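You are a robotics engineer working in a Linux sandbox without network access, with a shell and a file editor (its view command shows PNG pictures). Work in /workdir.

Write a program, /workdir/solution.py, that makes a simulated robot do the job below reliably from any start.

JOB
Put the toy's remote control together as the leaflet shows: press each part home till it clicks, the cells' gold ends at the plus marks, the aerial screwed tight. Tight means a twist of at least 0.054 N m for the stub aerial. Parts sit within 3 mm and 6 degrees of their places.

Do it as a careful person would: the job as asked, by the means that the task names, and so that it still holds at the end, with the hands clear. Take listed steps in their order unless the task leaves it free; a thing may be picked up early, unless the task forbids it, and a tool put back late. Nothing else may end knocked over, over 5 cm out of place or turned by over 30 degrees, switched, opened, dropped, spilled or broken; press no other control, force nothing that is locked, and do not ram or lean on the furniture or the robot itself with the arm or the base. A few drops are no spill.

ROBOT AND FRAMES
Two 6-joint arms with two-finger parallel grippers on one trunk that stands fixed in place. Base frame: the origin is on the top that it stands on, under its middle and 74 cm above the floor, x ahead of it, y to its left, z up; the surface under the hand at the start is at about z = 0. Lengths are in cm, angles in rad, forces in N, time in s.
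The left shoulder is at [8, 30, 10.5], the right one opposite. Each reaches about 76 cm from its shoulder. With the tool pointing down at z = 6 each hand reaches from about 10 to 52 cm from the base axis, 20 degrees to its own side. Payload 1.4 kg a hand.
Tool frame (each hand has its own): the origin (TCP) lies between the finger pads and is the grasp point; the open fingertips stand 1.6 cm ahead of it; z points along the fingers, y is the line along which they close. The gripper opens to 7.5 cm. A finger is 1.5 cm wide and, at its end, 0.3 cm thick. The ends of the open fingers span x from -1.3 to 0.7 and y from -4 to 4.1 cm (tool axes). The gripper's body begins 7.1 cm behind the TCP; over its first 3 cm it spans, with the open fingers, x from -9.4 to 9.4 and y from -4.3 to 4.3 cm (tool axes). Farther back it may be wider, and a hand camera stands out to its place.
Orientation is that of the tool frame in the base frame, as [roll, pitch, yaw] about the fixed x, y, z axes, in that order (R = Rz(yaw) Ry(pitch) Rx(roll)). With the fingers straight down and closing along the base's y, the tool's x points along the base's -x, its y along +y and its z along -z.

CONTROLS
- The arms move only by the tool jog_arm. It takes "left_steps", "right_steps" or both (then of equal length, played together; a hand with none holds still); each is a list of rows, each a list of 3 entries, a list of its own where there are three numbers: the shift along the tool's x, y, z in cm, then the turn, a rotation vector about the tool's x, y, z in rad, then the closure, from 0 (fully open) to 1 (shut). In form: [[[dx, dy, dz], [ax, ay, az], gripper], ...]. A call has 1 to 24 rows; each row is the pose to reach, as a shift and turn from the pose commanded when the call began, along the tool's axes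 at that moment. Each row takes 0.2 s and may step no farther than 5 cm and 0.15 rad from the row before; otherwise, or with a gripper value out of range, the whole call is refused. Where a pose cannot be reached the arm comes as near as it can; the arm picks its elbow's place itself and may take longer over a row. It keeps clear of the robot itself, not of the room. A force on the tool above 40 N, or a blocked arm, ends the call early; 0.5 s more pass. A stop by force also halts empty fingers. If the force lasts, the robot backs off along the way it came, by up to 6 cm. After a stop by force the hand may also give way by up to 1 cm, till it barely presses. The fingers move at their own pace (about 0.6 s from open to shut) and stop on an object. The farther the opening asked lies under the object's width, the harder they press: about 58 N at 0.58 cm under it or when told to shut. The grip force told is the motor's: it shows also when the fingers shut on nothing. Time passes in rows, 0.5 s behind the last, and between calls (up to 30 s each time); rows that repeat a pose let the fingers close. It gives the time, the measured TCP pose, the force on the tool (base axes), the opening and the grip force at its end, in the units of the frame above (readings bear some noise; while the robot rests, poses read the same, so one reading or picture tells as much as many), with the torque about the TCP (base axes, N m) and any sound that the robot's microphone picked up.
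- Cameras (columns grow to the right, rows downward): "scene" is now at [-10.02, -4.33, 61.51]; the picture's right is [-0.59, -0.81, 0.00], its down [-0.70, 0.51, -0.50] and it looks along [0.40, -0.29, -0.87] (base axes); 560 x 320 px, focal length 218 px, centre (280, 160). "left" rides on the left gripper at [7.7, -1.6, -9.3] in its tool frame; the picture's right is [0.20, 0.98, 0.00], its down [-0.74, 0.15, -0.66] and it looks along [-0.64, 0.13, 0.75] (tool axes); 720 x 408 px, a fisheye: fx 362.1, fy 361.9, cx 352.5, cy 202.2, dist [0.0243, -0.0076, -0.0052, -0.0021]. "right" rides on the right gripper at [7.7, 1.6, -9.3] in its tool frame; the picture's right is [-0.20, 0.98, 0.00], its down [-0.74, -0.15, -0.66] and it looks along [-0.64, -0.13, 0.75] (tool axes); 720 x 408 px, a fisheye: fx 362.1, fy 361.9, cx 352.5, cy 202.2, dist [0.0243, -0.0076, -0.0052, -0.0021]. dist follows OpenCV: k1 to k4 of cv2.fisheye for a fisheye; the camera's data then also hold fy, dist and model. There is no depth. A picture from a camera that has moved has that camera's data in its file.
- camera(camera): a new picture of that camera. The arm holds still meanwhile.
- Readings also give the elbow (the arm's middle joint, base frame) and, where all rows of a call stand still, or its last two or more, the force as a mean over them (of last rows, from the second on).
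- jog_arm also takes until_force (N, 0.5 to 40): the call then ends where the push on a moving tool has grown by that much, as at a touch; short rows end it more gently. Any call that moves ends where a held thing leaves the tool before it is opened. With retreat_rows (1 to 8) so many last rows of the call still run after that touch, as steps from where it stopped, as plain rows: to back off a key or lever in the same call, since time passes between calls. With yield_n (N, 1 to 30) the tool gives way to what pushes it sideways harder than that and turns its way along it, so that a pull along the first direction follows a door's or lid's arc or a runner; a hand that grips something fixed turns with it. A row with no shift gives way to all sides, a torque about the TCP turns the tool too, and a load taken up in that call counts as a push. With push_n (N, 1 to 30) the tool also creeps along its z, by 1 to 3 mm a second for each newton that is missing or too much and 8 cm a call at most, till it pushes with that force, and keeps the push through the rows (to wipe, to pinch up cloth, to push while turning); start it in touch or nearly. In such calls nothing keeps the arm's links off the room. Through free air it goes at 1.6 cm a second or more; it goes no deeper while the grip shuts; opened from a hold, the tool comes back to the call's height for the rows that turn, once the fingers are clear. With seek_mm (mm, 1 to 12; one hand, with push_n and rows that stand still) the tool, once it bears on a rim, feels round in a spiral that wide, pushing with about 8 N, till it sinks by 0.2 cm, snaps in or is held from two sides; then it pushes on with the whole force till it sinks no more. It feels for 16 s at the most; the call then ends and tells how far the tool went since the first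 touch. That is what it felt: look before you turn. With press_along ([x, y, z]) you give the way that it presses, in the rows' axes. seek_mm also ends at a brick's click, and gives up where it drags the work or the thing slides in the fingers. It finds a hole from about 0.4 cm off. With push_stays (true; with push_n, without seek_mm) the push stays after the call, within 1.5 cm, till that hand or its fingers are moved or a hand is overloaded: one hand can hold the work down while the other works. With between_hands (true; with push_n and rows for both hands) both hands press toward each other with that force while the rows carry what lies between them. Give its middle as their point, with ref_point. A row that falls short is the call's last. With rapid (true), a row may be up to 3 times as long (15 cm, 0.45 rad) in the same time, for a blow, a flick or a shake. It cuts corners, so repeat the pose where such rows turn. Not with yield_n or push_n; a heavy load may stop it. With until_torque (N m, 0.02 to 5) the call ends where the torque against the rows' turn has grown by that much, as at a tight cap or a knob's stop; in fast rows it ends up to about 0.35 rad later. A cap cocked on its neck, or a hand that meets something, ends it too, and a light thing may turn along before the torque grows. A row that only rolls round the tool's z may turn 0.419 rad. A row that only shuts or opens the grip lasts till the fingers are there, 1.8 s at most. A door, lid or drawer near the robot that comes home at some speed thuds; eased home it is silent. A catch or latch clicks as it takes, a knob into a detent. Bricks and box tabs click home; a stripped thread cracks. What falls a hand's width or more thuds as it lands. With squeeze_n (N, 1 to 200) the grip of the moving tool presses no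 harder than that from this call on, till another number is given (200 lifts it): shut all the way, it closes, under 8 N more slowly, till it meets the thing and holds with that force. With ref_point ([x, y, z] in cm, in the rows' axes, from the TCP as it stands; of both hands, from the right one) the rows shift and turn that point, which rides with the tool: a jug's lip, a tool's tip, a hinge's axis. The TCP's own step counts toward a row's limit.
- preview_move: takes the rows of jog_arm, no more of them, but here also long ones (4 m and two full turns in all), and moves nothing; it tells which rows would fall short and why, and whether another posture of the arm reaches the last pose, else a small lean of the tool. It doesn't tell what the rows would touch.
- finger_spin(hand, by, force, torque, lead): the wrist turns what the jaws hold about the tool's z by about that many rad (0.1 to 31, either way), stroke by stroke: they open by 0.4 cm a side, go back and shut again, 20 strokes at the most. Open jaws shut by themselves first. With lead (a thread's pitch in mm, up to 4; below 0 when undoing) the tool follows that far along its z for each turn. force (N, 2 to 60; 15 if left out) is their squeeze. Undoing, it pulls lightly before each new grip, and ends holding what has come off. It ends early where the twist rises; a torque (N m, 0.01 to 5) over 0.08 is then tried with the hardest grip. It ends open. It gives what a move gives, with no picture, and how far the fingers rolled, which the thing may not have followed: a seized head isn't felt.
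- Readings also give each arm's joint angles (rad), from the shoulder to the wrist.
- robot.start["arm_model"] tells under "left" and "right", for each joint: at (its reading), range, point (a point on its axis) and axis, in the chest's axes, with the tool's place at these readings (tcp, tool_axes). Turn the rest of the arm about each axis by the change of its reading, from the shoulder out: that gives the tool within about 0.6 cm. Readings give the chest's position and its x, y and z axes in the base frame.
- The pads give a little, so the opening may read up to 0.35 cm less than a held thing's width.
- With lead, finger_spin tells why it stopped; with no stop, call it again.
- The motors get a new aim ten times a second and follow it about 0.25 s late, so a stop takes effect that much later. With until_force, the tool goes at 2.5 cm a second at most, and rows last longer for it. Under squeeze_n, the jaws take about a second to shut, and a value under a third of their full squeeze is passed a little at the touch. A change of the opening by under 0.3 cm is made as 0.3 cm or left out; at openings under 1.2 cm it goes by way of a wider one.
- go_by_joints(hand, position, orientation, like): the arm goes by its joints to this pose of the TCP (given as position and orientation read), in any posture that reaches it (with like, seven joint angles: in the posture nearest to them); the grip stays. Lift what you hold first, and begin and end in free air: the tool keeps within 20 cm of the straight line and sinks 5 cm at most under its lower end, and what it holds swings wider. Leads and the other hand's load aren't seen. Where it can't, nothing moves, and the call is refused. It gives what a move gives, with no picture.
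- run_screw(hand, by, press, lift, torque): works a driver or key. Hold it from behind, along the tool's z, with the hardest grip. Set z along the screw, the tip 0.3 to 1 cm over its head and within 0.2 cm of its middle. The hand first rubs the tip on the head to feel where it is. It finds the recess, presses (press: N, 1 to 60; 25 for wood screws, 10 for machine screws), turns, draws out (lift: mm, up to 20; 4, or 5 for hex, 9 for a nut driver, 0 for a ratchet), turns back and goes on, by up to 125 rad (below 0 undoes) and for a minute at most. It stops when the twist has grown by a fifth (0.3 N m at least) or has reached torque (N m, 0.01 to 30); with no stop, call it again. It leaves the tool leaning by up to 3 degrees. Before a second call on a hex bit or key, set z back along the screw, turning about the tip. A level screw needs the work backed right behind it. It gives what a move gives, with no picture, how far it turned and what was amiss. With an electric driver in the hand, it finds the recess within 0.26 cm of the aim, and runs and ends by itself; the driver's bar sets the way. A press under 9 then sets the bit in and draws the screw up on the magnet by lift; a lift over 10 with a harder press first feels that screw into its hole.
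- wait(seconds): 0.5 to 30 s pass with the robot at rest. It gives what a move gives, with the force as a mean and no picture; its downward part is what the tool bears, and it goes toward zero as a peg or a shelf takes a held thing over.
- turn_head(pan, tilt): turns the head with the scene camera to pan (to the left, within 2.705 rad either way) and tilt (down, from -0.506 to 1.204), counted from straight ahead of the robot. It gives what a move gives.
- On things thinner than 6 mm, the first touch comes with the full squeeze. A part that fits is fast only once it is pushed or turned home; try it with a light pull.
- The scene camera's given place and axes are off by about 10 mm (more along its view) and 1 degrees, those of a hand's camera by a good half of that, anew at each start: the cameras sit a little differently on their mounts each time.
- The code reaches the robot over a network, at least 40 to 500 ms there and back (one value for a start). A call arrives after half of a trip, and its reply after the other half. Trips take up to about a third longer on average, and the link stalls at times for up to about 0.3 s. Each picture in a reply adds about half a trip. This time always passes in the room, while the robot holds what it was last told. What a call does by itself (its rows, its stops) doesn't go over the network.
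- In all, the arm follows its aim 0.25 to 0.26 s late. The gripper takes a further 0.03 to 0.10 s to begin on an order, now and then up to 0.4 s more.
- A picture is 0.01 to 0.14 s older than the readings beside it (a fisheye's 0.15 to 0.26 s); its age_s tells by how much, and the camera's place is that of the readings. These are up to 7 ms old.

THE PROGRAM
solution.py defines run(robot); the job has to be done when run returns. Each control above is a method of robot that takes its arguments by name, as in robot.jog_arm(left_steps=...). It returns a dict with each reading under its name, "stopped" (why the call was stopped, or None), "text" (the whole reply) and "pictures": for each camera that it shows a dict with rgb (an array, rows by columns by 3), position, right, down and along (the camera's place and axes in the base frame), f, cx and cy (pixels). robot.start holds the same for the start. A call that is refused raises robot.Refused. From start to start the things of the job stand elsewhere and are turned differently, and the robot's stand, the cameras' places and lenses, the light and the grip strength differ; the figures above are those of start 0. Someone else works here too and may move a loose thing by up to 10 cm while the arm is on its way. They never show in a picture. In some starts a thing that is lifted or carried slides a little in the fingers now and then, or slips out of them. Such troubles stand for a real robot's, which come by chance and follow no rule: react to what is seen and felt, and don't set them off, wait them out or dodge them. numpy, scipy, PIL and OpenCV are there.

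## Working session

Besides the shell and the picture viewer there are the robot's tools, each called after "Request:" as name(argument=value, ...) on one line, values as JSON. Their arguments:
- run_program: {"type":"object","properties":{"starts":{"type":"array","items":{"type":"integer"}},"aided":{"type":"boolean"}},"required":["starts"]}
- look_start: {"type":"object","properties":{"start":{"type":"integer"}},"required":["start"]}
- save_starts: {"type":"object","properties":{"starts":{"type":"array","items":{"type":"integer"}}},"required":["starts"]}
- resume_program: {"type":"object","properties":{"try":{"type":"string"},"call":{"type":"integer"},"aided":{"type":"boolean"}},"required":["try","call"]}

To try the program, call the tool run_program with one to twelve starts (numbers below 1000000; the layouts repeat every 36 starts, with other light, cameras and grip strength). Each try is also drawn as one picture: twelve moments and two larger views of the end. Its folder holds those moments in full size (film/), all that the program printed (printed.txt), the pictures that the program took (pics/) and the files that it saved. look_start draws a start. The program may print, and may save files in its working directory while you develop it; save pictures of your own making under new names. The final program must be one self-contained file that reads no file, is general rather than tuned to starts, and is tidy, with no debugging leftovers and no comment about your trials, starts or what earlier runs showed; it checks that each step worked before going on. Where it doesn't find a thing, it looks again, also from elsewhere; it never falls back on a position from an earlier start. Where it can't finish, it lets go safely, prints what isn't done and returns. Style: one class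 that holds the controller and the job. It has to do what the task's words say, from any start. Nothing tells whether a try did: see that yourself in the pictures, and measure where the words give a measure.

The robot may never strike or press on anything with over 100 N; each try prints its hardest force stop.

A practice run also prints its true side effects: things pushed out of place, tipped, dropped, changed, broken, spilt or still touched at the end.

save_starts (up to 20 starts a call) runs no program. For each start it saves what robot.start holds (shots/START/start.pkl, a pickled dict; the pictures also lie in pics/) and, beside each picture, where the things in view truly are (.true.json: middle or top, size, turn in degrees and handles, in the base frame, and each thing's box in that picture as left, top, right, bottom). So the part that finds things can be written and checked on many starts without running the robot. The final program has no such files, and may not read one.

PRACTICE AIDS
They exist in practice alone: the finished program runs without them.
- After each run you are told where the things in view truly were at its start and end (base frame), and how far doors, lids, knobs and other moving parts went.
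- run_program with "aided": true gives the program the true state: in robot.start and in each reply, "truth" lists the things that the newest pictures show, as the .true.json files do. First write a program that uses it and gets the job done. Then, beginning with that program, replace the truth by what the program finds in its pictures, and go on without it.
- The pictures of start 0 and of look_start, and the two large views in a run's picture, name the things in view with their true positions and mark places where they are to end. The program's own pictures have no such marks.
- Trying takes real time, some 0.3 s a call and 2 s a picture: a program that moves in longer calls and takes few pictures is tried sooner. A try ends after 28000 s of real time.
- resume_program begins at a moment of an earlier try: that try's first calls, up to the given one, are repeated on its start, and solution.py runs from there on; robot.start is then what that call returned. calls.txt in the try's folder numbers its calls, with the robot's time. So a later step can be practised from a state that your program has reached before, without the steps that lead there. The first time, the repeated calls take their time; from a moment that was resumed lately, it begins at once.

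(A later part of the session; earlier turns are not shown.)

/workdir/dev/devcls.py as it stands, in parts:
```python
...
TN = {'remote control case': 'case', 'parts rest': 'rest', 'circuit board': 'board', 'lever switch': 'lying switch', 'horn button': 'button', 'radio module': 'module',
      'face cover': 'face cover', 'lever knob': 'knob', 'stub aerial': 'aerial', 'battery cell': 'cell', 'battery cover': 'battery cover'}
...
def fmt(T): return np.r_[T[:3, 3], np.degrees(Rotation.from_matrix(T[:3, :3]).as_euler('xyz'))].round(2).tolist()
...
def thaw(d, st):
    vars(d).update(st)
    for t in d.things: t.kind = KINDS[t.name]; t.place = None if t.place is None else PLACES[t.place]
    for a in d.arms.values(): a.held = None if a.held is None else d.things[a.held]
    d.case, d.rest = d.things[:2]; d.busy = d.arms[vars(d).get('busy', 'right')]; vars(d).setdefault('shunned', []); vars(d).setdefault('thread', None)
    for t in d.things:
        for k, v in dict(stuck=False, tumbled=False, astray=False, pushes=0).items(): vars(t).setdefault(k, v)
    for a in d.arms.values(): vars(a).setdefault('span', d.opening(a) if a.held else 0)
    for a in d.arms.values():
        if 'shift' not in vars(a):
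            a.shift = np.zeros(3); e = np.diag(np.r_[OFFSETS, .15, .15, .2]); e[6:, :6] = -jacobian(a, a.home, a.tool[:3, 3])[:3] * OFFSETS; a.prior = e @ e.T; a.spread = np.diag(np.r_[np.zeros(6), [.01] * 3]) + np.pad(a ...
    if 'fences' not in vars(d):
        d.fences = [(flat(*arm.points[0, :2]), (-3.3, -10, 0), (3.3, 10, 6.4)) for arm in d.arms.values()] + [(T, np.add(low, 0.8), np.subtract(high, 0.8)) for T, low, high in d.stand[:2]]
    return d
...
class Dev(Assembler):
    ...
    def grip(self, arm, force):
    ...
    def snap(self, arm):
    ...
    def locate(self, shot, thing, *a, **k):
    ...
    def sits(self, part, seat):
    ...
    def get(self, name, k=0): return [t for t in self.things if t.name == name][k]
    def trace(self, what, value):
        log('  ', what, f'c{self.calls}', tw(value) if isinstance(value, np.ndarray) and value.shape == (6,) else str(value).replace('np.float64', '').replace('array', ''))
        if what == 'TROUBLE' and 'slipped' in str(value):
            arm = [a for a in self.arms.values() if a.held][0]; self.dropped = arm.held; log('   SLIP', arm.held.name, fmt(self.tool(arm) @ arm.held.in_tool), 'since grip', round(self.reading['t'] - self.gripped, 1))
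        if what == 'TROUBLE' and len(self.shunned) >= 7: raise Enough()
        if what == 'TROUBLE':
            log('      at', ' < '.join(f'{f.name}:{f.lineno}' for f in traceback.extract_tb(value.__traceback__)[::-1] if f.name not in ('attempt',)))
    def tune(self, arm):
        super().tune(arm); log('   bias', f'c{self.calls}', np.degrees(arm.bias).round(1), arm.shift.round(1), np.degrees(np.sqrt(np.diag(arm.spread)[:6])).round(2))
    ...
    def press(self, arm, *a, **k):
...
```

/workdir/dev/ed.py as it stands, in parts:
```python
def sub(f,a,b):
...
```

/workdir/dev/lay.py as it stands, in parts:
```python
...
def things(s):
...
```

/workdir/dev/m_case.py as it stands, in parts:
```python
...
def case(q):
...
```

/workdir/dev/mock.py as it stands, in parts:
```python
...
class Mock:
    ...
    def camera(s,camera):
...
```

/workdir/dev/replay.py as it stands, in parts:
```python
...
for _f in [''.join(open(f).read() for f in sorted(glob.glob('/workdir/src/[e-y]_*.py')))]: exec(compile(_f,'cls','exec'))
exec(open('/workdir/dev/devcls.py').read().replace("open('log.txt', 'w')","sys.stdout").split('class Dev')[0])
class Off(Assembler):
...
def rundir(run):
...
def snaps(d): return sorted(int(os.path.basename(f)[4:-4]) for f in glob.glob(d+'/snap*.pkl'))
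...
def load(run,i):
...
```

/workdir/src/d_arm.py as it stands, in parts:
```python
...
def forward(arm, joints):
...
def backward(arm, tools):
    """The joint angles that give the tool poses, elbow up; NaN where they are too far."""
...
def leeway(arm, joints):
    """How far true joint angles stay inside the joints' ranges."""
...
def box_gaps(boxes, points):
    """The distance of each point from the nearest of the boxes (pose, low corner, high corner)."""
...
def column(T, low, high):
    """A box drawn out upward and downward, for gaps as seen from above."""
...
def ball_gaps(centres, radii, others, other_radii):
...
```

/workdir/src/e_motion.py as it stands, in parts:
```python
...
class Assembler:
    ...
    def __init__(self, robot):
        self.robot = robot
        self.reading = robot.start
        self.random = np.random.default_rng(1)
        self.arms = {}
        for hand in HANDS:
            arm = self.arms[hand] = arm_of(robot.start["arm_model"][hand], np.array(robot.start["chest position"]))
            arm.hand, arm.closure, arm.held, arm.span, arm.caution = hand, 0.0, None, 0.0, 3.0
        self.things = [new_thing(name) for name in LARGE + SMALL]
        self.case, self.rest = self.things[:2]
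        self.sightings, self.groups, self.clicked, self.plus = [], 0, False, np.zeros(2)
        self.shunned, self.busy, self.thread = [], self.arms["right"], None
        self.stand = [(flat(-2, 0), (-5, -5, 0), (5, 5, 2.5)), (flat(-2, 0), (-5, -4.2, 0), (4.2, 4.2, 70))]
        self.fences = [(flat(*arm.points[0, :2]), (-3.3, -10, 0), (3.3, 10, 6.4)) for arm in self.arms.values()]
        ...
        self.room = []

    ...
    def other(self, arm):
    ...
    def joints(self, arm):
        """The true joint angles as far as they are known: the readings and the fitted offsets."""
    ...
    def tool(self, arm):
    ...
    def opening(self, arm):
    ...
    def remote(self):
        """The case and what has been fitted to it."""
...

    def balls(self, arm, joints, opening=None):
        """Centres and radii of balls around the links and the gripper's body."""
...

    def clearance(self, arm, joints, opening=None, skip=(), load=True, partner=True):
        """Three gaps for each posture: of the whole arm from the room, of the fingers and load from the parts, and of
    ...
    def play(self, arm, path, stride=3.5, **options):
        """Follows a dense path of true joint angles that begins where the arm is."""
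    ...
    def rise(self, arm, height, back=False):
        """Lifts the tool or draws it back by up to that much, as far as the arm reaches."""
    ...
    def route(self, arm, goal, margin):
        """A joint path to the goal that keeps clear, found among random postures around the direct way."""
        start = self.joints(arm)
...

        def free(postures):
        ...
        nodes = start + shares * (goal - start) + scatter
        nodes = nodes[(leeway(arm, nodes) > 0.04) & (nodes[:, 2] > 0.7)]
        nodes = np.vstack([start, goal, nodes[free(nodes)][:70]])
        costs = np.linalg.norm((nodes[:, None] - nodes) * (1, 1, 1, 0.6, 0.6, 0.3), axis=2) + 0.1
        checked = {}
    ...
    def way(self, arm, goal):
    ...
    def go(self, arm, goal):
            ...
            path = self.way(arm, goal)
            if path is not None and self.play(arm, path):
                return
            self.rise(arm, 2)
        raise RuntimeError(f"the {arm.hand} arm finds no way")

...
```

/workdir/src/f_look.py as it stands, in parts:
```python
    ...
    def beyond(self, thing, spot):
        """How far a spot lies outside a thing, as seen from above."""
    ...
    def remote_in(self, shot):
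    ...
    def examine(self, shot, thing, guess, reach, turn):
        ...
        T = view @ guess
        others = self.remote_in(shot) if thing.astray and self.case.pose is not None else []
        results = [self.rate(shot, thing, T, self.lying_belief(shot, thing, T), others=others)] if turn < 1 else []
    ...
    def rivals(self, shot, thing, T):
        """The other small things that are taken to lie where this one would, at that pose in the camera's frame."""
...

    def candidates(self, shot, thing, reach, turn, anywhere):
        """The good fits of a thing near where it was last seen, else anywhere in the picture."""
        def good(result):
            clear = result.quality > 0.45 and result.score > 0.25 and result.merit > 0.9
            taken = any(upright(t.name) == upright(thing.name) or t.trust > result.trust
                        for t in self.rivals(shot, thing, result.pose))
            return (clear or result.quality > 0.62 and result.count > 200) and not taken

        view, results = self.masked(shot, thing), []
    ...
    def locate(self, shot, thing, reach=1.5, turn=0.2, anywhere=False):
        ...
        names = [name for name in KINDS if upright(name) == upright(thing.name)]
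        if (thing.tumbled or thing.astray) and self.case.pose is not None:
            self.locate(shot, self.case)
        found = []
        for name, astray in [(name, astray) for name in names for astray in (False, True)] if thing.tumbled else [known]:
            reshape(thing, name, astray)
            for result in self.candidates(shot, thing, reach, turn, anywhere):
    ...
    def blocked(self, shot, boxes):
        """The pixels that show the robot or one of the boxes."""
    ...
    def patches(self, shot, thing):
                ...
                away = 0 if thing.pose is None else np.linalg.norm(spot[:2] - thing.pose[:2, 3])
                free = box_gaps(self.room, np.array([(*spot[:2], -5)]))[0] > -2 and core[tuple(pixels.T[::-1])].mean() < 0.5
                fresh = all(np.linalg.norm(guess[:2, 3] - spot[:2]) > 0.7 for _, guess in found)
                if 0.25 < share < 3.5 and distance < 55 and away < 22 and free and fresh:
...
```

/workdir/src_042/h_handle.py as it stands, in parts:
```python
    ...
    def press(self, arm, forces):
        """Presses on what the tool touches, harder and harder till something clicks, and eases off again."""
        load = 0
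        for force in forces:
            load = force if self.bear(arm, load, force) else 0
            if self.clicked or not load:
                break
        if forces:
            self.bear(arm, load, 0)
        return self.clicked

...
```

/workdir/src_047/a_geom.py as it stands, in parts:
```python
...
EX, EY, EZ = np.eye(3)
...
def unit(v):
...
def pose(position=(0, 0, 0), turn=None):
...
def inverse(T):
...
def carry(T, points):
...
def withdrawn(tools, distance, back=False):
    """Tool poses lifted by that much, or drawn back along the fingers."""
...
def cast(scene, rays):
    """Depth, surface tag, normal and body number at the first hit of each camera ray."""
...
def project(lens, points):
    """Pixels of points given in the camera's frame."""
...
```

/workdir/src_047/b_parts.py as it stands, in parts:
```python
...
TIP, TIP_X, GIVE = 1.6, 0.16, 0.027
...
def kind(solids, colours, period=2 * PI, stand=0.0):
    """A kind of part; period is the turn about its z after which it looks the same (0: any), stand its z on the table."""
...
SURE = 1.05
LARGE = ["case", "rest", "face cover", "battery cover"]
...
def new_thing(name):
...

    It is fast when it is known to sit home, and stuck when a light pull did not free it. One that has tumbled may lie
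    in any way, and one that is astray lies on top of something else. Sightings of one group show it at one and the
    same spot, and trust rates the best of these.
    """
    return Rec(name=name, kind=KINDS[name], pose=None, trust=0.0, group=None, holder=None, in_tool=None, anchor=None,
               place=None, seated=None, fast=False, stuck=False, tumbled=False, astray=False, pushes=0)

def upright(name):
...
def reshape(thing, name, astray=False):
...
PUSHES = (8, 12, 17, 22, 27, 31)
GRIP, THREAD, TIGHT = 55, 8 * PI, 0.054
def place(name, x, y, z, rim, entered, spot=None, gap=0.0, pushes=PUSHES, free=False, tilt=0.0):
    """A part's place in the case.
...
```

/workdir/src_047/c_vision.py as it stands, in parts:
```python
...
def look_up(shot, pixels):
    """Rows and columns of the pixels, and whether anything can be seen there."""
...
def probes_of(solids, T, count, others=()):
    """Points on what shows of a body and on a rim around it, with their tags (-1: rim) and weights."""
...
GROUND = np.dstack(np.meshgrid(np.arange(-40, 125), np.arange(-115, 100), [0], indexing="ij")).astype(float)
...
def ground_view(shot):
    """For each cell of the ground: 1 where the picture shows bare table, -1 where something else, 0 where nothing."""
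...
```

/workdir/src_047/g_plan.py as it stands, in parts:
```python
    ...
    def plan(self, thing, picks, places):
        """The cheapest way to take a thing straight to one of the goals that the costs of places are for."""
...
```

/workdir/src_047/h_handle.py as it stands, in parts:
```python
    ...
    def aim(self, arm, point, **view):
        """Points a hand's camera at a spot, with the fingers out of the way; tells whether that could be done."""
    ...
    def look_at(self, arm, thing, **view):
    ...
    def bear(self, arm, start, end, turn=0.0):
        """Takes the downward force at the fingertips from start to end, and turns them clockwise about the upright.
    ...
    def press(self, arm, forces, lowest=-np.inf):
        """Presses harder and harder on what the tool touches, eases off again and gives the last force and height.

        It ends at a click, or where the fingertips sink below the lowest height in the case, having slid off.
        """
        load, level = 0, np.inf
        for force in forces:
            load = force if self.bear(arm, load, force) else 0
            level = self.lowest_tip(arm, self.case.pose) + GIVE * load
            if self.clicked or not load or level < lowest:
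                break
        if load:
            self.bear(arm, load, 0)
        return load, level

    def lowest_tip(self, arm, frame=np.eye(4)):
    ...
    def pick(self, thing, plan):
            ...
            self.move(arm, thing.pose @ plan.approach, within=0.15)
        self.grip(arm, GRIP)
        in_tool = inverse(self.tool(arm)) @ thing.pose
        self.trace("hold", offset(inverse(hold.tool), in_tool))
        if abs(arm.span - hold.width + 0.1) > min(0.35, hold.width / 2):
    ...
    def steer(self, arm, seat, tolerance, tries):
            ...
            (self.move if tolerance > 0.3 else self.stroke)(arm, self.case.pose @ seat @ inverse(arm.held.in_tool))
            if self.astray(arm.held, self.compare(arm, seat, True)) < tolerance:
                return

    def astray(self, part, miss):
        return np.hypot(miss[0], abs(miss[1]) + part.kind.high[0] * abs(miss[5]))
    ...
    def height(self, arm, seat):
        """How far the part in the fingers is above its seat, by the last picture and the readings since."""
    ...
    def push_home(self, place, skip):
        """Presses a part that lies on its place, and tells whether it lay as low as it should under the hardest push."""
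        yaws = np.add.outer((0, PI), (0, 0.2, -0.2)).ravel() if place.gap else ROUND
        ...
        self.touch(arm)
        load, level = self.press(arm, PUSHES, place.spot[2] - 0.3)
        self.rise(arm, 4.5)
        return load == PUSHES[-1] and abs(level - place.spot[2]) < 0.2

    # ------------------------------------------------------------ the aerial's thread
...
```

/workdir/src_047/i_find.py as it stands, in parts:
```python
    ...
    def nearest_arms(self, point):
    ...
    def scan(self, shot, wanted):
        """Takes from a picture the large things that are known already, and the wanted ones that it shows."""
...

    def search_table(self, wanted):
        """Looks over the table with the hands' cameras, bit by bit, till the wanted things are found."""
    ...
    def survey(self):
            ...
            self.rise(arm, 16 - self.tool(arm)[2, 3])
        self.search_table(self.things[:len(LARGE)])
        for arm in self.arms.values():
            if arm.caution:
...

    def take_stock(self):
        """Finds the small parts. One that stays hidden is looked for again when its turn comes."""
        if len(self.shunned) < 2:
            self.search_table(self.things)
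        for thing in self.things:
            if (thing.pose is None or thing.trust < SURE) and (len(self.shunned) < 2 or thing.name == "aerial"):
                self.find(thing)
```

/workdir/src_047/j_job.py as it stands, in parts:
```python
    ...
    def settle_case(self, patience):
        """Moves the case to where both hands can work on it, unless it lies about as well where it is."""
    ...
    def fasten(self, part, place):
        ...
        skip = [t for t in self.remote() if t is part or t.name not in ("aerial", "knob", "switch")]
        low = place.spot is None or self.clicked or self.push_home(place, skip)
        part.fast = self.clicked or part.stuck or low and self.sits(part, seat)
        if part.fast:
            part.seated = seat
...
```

```bash
cd /workdir; export OMP_NUM_THREADS=1; sed -n '/^STEP 4/,/TROUBLE/p' runs/047_start135/log.txt | cut -c1-150; cat > /tmp/t9.py <<'E'
exec(open('/workdir/dev/replay.py').read())
np.set_printoptions(suppress=True,linewidth=200,precision=2)
a,shot=load('47:135',80); arm=a.arms['left']
a.find=lambda t:None
class Stop(Exception): pass
def pick(thing,plan):
    arm=plan.arm; a.reading[arm.hand+'_opening']=plan.opening
    goal=backward(arm,withdrawn(thing.pose@plan.approach,thing.kind.lift,True)); print(arm.hand,'start',a.joints(arm),'goal',goal,'other',a.joints(a.other(arm)),a.tool(a.other(arm))[:3,3])
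    print(a.clearance(arm,np.array([a.joints(arm),goal])))
    L=np.linspace(a.joints(arm),goal,12); print(np.array(a.clearance(arm,L))); print(np.array(a.clearance(arm,L,partner=False))[0]); print(forward(arm,L)[:,:3,3].T)
    import time; t=time.time(); print(a.way(arm,goal) is None,time.time()-t)
    c,r=a.balls(arm,np.linspace(a.joints(arm),goal,4)); o=a.other(arm); print('gap',ball_gaps(*a.balls(o,a.joints(o)),c.reshape(-1,3),np.tile(r,4)))
    raise Stop
a.pick=pick; a.allowed=lambda *x:True
try: a.settle_case(1.5)
except Stop: pass
E
python /tmp/t9.py
```

```text
STEP 4 settle_case CHECKPOINT 69
 loc 71 r case q0.79 s0.75 n1365 [14.92, -8.02, 0.15, -0.2, -0.31, -158.43] e0.3 0.2s
   station c71 ((8.845884591967007), (0.0), ([16., -8.]), (0.5235987755982988))
   plan c71 ('case', 'left', (0.0), (0.0), None)
   TROUBLE c76 the left arm finds no way
left start [-1.99 -0.59  2.07  1.16  1.5  -1.02] goal [-1.22  0.46  1.49  1.19  1.58 -1.6 ] other [ 1.18 -0.15  2.08  1.11  1.57 -0.  ] [ 14.01 -10.54   9.34]
(array([ 2.44, -7.83]), array([3.36, 3.15]), array([ 3.5 , 11.15]))
[[ 2.44 -0.11 -2.65 -4.32 -5.32 -4.13 -4.29 -4.13 -6.22 -8.72 -7.76 -7.83]
 [ 3.36  0.84 -1.68 -4.15 -4.86 -2.82 -0.38  1.8   3.62  5.68  5.29  3.15]
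 [ 3.5   1.02 -1.44 -2.67 -4.04 -3.13 -0.49  1.92  4.39  6.53  8.75 11.15]]
[ 2.44 -0.11 -2.65 -4.32 -5.32 -4.13 -4.29 -4.13 -1.35  1.78  4.72  7.65]
[[-4.75 -4.26 -3.53 -2.52 -1.24  0.33  2.19  4.32  6.71  9.31 12.1  15.03]
 [12.2  10.03  7.78  5.49  3.22  1.01 -1.08 -3.   -4.7  -6.13 -7.26 -8.03]
 [18.11 18.08 17.86 17.44 16.82 15.98 14.93 13.66 12.18 10.5   8.61  6.53]]
True 9.304931163787842
gap -5.33196003879964
```

```bash
cd /workdir; sed -n '/^def probes_of/,/^def search/p;/^def paint/,/^def /p' src/c_vision.py; sed -n '/^def cast/,/^def /p' src/a_geom.py src/c_vision.py
```

```text
def paint(shot, solids, T, grow=2):
    """The pixels that the solids cover; T places them in the camera's frame."""
    mask = np.zeros(shot.light.shape, np.uint8)
    for s in solids:
        points = carry(T, np.vstack([s.low, s.high, (s.low + s.high) / 2]))
        points = points[points[:, 2] > 0.5]
        if len(points) > 2:
            cv2.fillConvexPoly(mask, cv2.convexHull(project(shot.lens, points).round().astype(np.int32)), 1)
    return cv2.dilate(mask, np.ones((2 * grow + 1,) * 2, np.uint8)) > 0


def look_up(shot, pixels):
def probes_of(solids, T, count, others=()):
    """Points on what shows of a body and on a rim around it, with their tags (-1: rim) and weights."""
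    corners = carry(T, corners_of(solids))
    ahead = unit(corners.mean(0))
    across = unit(np.cross(EY, ahead))
    axes = np.array([across, np.cross(ahead, across), ahead])
    seen = corners @ axes.T
    seen = np.clip(seen[:, :2] / np.maximum(seen[:, 2:], 1.0), -0.8, 0.8)
    step = np.sqrt(ConvexHull(seen).volume / count)
    grid = np.dstack(np.meshgrid(*[np.arange(a - 3 * step, b + 3 * step, step) for a, b in zip(seen.min(0), seen.max(0))]))
    rays = unit(np.dstack([grid, np.ones(grid.shape[:2])]).reshape(-1, 3) @ axes)
    depth, tags, _, bodies = cast([(solids, T)], rays)
    inside = (bodies == 0).reshape(grid.shape[:2])
    gap, nearest = distance_transform_edt(~inside, return_indices=True)
    depth = depth.reshape(inside.shape)[tuple(nearest)].ravel()
    keep = (gap.ravel() < 2.3) & (cast(others, rays)[0] > depth)
    keep |= not keep.any()
    tags = np.where(bodies == 0, tags, -1)[keep]
    weights = 1 / np.sqrt(np.bincount(tags + 1)[tags + 1] + 3)
    return Rec(points=carry(inverse(T), rays[keep] * depth[keep, None]), tags=tags, weights=weights / weights.sum())


def likeness(shot, probes, colours, poses, doubt=0.3):
    """How well the picture's colours agree with a body at each of the poses, from -1 to 1."""
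    points = probes.points @ poses[:, :3, :3].transpose(0, 2, 1) + poses[:, None, :3, 3]
    rows, columns, shown = look_up(shot, project(shot.lens, points))
    own = sum(shot.odds[colour, rows, columns] for colour in colours)
    agree = np.where(probes.tags < 0, 1 - own, shot.odds[probes.tags, rows, columns])
    weights = probes.weights * shown
    return ((2 * agree - 1) * weights).sum(1) / ((1 - doubt) * weights.sum(1) + doubt)


def search(shot, solids, colours, T, shifts, turns=(0.0,), count=200):
def cast(scene, rays):
    """Depth, surface tag, normal and body number at the first hit of each camera ray."""
    depth = np.full(len(rays), np.inf)
    tags = np.full(len(rays), TABLE)
    normals = np.zeros((len(rays), 3))
    bodies = np.full(len(rays), -1)
    for number, (solids, T) in enumerate(scene):
        eye = inverse(T)[:3, 3]
        local = rays @ T[:3, :3]
        for s in solids:
            towards = s.centre - eye
            near = np.flatnonzero(local @ towards > np.sqrt(max(towards @ towards - s.radius ** 2, 0)))
            if not len(near):
                continue
            slope = local[near] @ s.normals.T
            t = (s.reach - s.normals @ eye) / np.where(slope == 0, 1e-12, slope)
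            entering = np.where(slope < 0, t, -np.inf)
            t_in = entering.max(1)
            hit = (t_in < np.where(slope >= 0, t, np.inf).min(1)) & (t_in > 0) & (t_in < depth[near] - 1e-4)
            near = near[hit]
            depth[near], tags[near], bodies[near] = t_in[hit], s.tag, number
            normals[near] = s.normals[entering[hit].argmax(1)] @ T[:3, :3].T
    return depth, tags, normals, bodies


def edge_points(solids, eye, spacing):
```

```bash
cd /workdir; python - <<'E'
exec(open('dev/ed.py').read())
# trail
sub('e','arm.hand, arm.closure, arm.held, arm.span, arm.caution = hand, 0.0, None, 0.0, 3.0','arm.hand, arm.closure, arm.held, arm.span, arm.caution, arm.trail = hand, 0.0, None, 0.0, 3.0, []')
sub('e','''        """A joint path to the goal that keeps clear, found among random postures around the direct way."""''','''        """A joint path to the goal that keeps clear, found among the arm's latest postures and random ones."""''')
sub('e','''        nodes = nodes[(leeway(arm, nodes) > 0.04) & (nodes[:, 2] > 0.7)]
        nodes = np.vstack([start, goal, nodes[free(nodes)][:70]])
''','''        nodes = np.vstack(arm.trail + [nodes[(leeway(arm, nodes) > 0.04) & (nodes[:, 2] > 0.7)]])
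        nodes = np.vstack([start, goal, nodes[free(nodes)][:80]])
''')
sub('e','''            if path is not None and self.play(arm, path):
                return
''','''            if path is not None and self.play(arm, path):
                arm.trail = (list(path[::-4]) + arm.trail)[:20]
                return
''')
sub('e','''    def balls(self, arm, joints, opening=None):''','''    def may_lie(self, spots):
        """Tells for each spot whether it is on the table and not taken up by the robot or the leaflet."""
        below = spots * (1, 1, 0) - 5 * EZ
        return (box_gaps(self.room, below) > -2) & (box_gaps([column(*box) for box in self.stand], below) > 0)

    def balls(self, arm, joints, opening=None):''')
sub('f','''                free = box_gaps(self.room, np.array([(*spot[:2], -5)]))[0] > -2 and core[tuple(pixels.T[::-1])].mean() < 0.5
''','''                free = self.may_lie(spot[None])[0] and core[tuple(pixels.T[::-1])].mean() < 0.5
''')
sub('f','''    def candidates(self, shot, thing, reach, turn, anywhere):
        """The good fits of a thing near where it was last seen, else anywhere in the picture."""
        def good(result):
            clear = result.quality > 0.45 and result.score > 0.25 and result.merit > 0.9
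            taken = any(upright(t.name) == upright(thing.name) or t.trust > result.trust
                        for t in self.rivals(shot, thing, result.pose))
            return (clear or result.quality > 0.62 and result.count > 200) and not taken
''','''    def plausible(self, shot, thing, T):
        """Tells whether a thing can lie at that pose in the camera's frame; astray, it must not be a bit of the remote."""
        middle = carry(shot.camera @ T, thing.kind.middle)
        if not self.may_lie(middle[None])[0]:
            return False
        if not thing.astray:
            return True
        points = carry(T, probes_of(thing.kind.solids, T, 300).points)
        rows, columns, _ = look_up(shot, project(shot.lens, points))
        own = sum(shot.odds[colour, rows, columns] for colour in thing.kind.colours)
        behind = np.isin(cast(self.remote_in(shot), unit(points))[1], thing.kind.colours)
        borne = any(self.beyond(t, middle) < thing.kind.high[0] + 0.5 for t in self.things if t is not thing)
        return borne and 0.3 < middle[2] < 8 and (thing.name in LARGE or own @ behind < 0.5 * own.sum())

    def candidates(self, shot, thing, reach, turn, anywhere):
        """The good fits of a thing near where it was last seen, else anywhere in the picture."""
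        def good(result):
            clear = result.quality > 0.45 and result.score > 0.25 and result.merit > 0.9
            if not (clear or result.quality > 0.62 and result.count > 200):
                return False
            return self.plausible(shot, thing, result.pose) and not any(
                upright(t.name) == upright(thing.name) or t.trust > result.trust for t in self.rivals(shot, thing, result.pose))
''')
sub('f','''        if (thing.tumbled or thing.astray) and self.case.pose is not None:
            self.locate(shot, self.case)
        found = []
        for name, astray in [(name, astray) for name in names for astray in (False, True)] if thing.tumbled else [known]:
''','''        if thing.astray or thing.tumbled and thing.handled:
            self.locate(shot, self.case)
        forms = [(name, astray) for name in names for astray in (False, True) if thing.handled or not astray]
        found = []
        for name, astray in forms if thing.tumbled else [known]:
''')
sub('f','''        others = self.remote_in(shot) if thing.astray and self.case.pose is not None else []''','''        others = self.remote_in(shot) if thing.astray else []''')
sub('b','''    It is fast when it is known to sit home, and stuck when a light pull did not free it. One that has tumbled may lie
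    in any way, and one that is astray lies on top of something else. Sightings of one group show it at one and the
    same spot, and trust rates the best of these.
''','''    It is fast when it is known to sit home, and stuck when a light pull did not free it. One that has tumbled may lie
    in any way; if it has been handled, even astray, on top of something else. Sightings of one group show it at one
    and the same spot, and trust rates the best of these.
''')
sub('b','fast=False, stuck=False, tumbled=False, astray=False, pushes=0)','fast=False, stuck=False, handled=False, tumbled=False, astray=False, pushes=0)')
sub('h','''        self.grip(arm, GRIP)
        in_tool = inverse(self.tool(arm)) @ thing.pose
''','''        thing.handled = True
        self.grip(arm, GRIP)
        in_tool = inverse(self.tool(arm)) @ thing.pose
''')
s=open('src/i_find.py').read()
a=s.index('    def search_table'); b=s.index('    def tune')
s=s[:a]+'''    def all_found(self, wanted):
        """Once each of the things seems to be found, takes a closer look at the doubtful ones."""
        if all(thing.pose is not None for thing in wanted):
            for thing in wanted:
                if thing.trust < SURE and not self.busy.caution:
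                    self.inspect(thing)
        return all(thing.pose is not None for thing in wanted)

    def search_table(self, wanted, rounds=3):
        """Looks over the table with the hands' cameras, bit by bit; tells whether the wanted things were found."""
        reach = np.min([np.linalg.norm(GROUND - arm.points[0] * (1, 1, 0), axis=2) for arm in self.arms.values()], 0)
        worth = (self.may_lie(GROUND) & (reach > 7) & (reach < 56)) * np.exp(-(((GROUND - (25, -5, 0)) / (30, 55, 1)) ** 2).sum(2))
        for distance, heading in ((33, 0.0), (27, 0.9), (23, -0.9))[:rounds]:
            unseen = worth * self.random.uniform(0.8, 1.2, worth.shape)
            heading += self.random.uniform(-0.5, 0.5) * min(len(self.shunned), 2)
            for _ in range(32):
                if self.all_found(wanted):
                    return True
                density = cv2.GaussianBlur(unseen, (0, 0), 5) * (unseen > 0)
                if density.max() < 0.04:
                    break
                point = GROUND.reshape(-1, 3)[density.argmax()]
                unseen[np.linalg.norm(GROUND - point, axis=2) < 5] = 0
                arm = self.nearest_arms(point)[0]
                if self.aim(arm, point, distance=distance, heading=heading):
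                    shot = self.snap(arm)
                    self.scan(shot, wanted)
                    shot.hidden |= self.blocked(shot, self.room[:2])
                    clear = (ground_view(shot) != 0) & (np.linalg.norm(GROUND - shot.camera[:3, 3], axis=2) < distance + 11)
                    unseen[cv2.erode(clear.astype(np.uint8), np.ones((5, 5), np.uint8)) > 0] = 0
        return self.all_found(wanted)

    def tumble(self, thing):
        """Allows that a part lies in another way than it did."""
        if thing.place is not None:
            thing.seated, thing.tumbled, thing.trust = None, True, 0.0

    def inspect(self, thing):
        """Looks at a thing from close by, if need be from several sides; unless it shows there, its pose is forgotten."""
        near, far = self.nearest_arms(thing.pose[:2, 3])
        sightings = 0
        for arm, view in ((near, {}), (near, dict(distance=28, heading=1.0)), (far, dict(distance=26)),
                          (near, dict(distance=28, heading=-1.0)), (near, dict(distance=22, heading=0.5))):
            if self.look_at(arm, thing, **view):
                sightings += 1
                if thing.trust > SURE or sightings == 3:
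                    thing.tumbled = False
                    return True
            elif not sightings:
                self.tumble(thing)
        thing.pose = thing.group = None
        return False

    def find(self, thing):
        """Looks at a thing where it was last seen; if it isn't there, searches the whole table."""
        for _ in range(2):
            if (thing.pose is not None or self.search_table([thing])) and self.inspect(thing):
                return
        raise RuntimeError(f"the {thing.name} is lost")

'''+s[b:]
open('src/i_find.py','w').write(s)
sub('i','''        self.search_table(self.things[:len(LARGE)])
''','''        if not self.search_table(self.things[:len(LARGE)]):
            raise RuntimeError("the case, the covers and the parts rest are not all found")
''')
s=open('src/i_find.py').read()
s=s[:s.index('    def take_stock')]+'''    def take_stock(self):
        """Finds the small parts, so as to keep clear of them. One that stays hidden is looked for when its turn comes."""
        self.search_table(self.things, 2)
        for thing in self.things:
            if thing.pose is None and thing.name == "aerial":
                self.find(thing)
            elif thing.pose is not None and thing.trust < SURE:
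                self.inspect(thing)
'''
open('src/i_find.py','w').write(s)
sub('i','if thing.trust < SURE and not self.busy.caution:','if thing.trust < SURE and not any(arm.caution for arm in self.arms.values()):')
sub('j','''        low = place.spot is None or self.clicked or self.push_home(place, skip)
        part.fast = self.clicked or part.stuck or low and self.sits(part, seat)
''','''        if place.spot is not None and not self.clicked:
            self.push_home(place, skip)
        part.fast = self.clicked or part.stuck or place.spot is None and self.sits(part, seat)
''')
sub('h','''        """Presses a part that lies on its place, and tells whether it lay as low as it should under the hardest push."""''','''        """Presses a part that lies on its place."""''')
sub('h','''        load, level = self.press(arm, PUSHES, place.spot[2] - 0.3)
        self.rise(arm, 4.5)
        return load == PUSHES[-1] and abs(level - place.spot[2]) < 0.2
''','''        self.press(arm, PUSHES, place.spot[2] - 0.3)
        self.rise(arm, 4.5)
''')
sub('h','''        """Presses harder and harder on what the tool touches, eases off again and gives the last force and height.
''','''        """Presses harder and harder on what the tool touches, and eases off again.
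''')
sub('h','''        load, level = 0, np.inf
        for force in forces:
            load = force if self.bear(arm, load, force) else 0
            level = self.lowest_tip(arm, self.case.pose) + GIVE * load
            if self.clicked or not load or level < lowest:
                break
        if load:
            self.bear(arm, load, 0)
        return load, level
''','''        load = 0
        for force in forces:
            load = force if self.bear(arm, load, force) else 0
            if self.clicked or not load or self.lowest_tip(arm, self.case.pose) + GIVE * load < lowest:
                break
        if load:
            self.bear(arm, load, 0)
''')
s=open('src/h_handle.py').read(); s=s.replace('self.astray(','self.off_by(').replace('def astray(self','def off_by(self'); open('src/h_handle.py','w').write(s)
sub('dev/devcls.py',"dict(stuck=False, tumbled","dict(handled=t.place is not None, stuck=False, tumbled")
sub('dev/devcls.py',"vars(a).setdefault('span', d.opening(a) if a.held else 0)","vars(a).setdefault('span', d.opening(a) if a.held else 0); vars(a).setdefault('trail', [])")
E
cat > /tmp/t10.py <<'E'
exec(open('/workdir/dev/replay.py').read())
import time
def T(run,ids,name,k=-1,handled=True):
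  for i in ids:
    a,shot=load(run,i); c=[t for t in a.things if upright(t.name)==name and t.place is not None and not t.fast]; t=c[k]; t.handled=handled; a.tumble(t); t0=time.time()
    r=a.locate(shot,t,3,.3,True); tr=[(x['centre'],x['tilt']) for x in a.truth if TN.get(x['name'],'').endswith(name)]
    print(run,i,t.name,t.astray,None if r is None else (round(r.quality,2),round(r.score,2),r.count,fmt(t.pose)),tr,round(time.time()-t0,1))
T('47:141',(332,347,350,364,424),'switch')
T('47:137',(234,),'switch')
T('47:143',(1038,),'battery cover')
for run,lo,name in (('45:128',165,'switch'),('45:127',518,'aerial')):
    T(run,[i for i in snaps(rundir(run)) if i>lo][:4],name)
E
export OMP_NUM_THREADS=1; python /tmp/t10.py | sed 's/np.float64//g;s/np.int64//g' | cut -c1-220; grep -n "STEP\|TROUBLE" runs/045_start131/log.txt | awk '/knob|battery/{print}' | cut -c1-100 | head -30
```

```text
47:141 332 lying switch False None [([9.5, -44.6, 1.0], 90), ([15.6, -4.1, 2.7], 0)] 2.1
47:141 347 lying switch True ((0.82), (0.68), (31), [12.05, -1.68, 0.49, 7.27, 5.73, 0.06]) [([9.5, -44.6, 1.0], 90), ([15.6, -4.1, 2.7], 0)] 1.7
47:141 350 lying switch True None [([9.5, -44.6, 1.0], 90), ([15.6, -4.1, 2.7], 0)] 4.3
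47:141 364 lying switch True None [([9.5, -44.6, 1.0], 90), ([15.6, -4.1, 2.7], 0)] 4.1
47:141 424 lying switch False None [([9.5, -44.6, 1.0], 90), ([15.6, -4.1, 2.7], 0)] 4.4
47:137 234 lying switch False None [([41.4, -6.2, 1.0], 90), ([24.5, 7.0, 2.7], 0)] 2.6
47:143 1038 battery cover True ((0.79), (0.8), (176), [21.89, 11.39, 1.3, 1.75, -0.61, -32.76]) [([22.6, 10.6, 2.2], 3)] 1.4
45:128 169 switch True ((0.86), (0.77), (172), [29.24, -1.71, 2.43, 0.48, -0.89, 74.02]) [([29.5, -1.7, 3.6], 0), ([29.6, -29.9, 1.0], 90)] 2.3
45:128 171 switch True ((0.91), (0.82), (229), [29.34, -1.94, 2.49, 0.58, -0.14, 73.45]) [([29.5, -1.7, 3.6], 0), ([29.6, -29.9, 1.0], 90)] 1.6
45:128 174 switch False ((0.82), (0.78), (205), [29.52, -1.7, 2.27, 1.11, 0.24, 74.4]) [([29.5, -1.7, 3.6], 0), ([29.6, -29.9, 1.0], 90)] 2.5
45:128 177 switch False ((0.87), (0.76), (273), [29.63, -1.8, 2.41, 0.54, -0.14, 73.34]) [([29.5, -1.7, 3.6], 0), ([29.6, -29.9, 1.0], 90)] 2.5
45:127 522 lying aerial False ((0.95), (0.6), (153), [33.64, 12.59, 0.0, -0.82, -0.1, -41.68]) [([33.8, 12.6, 0.6], 94)] 2.7
45:127 524 lying aerial False ((0.83), (0.65), (161), [33.78, 12.7, 0.11, -0.48, -0.05, -41.46]) [([33.8, 12.6, 0.6], 94)] 2.7
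45:127 526 lying aerial False ((0.94), (0.59), (132), [33.78, 12.62, -0.11, -0.5, 0.29, -41.05]) [([33.8, 12.6, 0.6], 94)] 1.7
45:127 529 lying aerial False ((0.89), (0.48), (137), [33.5, 12.69, 0.02, -0.16, -0.0, -41.0]) [([33.8, 12.6, 0.6], 94)] 2.3
654:STEP 8 knob CHECKPOINT 968
707:   TROUBLE c1025 the knob does not sit home
716:   TROUBLE c1041 the knob does not sit home
729:   TROUBLE c1061 the knob does not sit home
738:   TROUBLE c1077 the knob does not sit home
752:   TROUBLE c1098 the knob does not sit home
765:   TROUBLE c1118 the knob does not sit home
780:STEP 9 knob CHECKPOINT 1139
997:STEP 13 battery cover CHECKPOINT 1586
1125:   TROUBLE c1713 the battery cover does not sit home
1153:   TROUBLE c1776 the battery cover does not sit home
1166:   TROUBLE c1808 the battery cover does not sit home
1179:   TROUBLE c1839 the battery cover does not sit home
1196:   TROUBLE c1875 the battery cover does not sit home
1224:   TROUBLE c1934 the battery cover does not sit home
1239:   TROUBLE c1971 the battery cover does not sit home
1252:   TROUBLE c2004 the battery cover does not sit home
1267:   TROUBLE c2039 the battery cover does not sit home
```

```bash
cd /workdir; ls; wc -l src/*.py; cat mk.sh; cat /tmp/t10.py
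```

```text
dev
mk.sh
pics
runs
shots
solution.py
src
src_042
src_045
src_047
start0
   229 src/a_geom.py
   221 src/b_parts.py
   236 src/c_vision.py
   207 src/d_arm.py
   247 src/e_motion.py
   302 src/f_look.py
   137 src/g_plan.py
   364 src/h_handle.py
   146 src/i_find.py
   226 src/j_job.py
  2315 total
#!/bin/sh
cd /workdir; cat src/[a-y]_*.py dev/devcls.py "$1" > solution.py; shift
[ -n "$1" ] && python -c "import base64,zlib,sys;print('\nSTATE =',[base64.b64encode(zlib.compress(open(f,'rb').read())) for f in sys.argv[1:]])" "$@" >> solution.py
python -c "import ast;ast.parse(open('solution.py').read())"
exec(open('/workdir/dev/replay.py').read())
import time
def T(run,ids,name,k=-1,handled=True):
  for i in ids:
    a,shot=load(run,i); c=[t for t in a.things if upright(t.name)==name and t.place is not None and not t.fast]; t=c[k]; t.handled=handled; a.tumble(t); t0=time.time()
    r=a.locate(shot,t,3,.3,True); tr=[(x['centre'],x['tilt']) for x in a.truth if TN.get(x['name'],'').endswith(name)]
    print(run,i,t.name,t.astray,None if r is None else (round(r.quality,2),round(r.score,2),r.count,fmt(t.pose)),tr,round(time.time()-t0,1))
T('47:141',(332,347,350,364,424),'switch')
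T('47:137',(234,),'switch')
T('47:143',(1038,),'battery cover')
for run,lo,name in (('45:128',165,'switch'),('45:127',518,'aerial')):
    T(run,[i for i in snaps(rundir(run)) if i>lo][:4],name)
```

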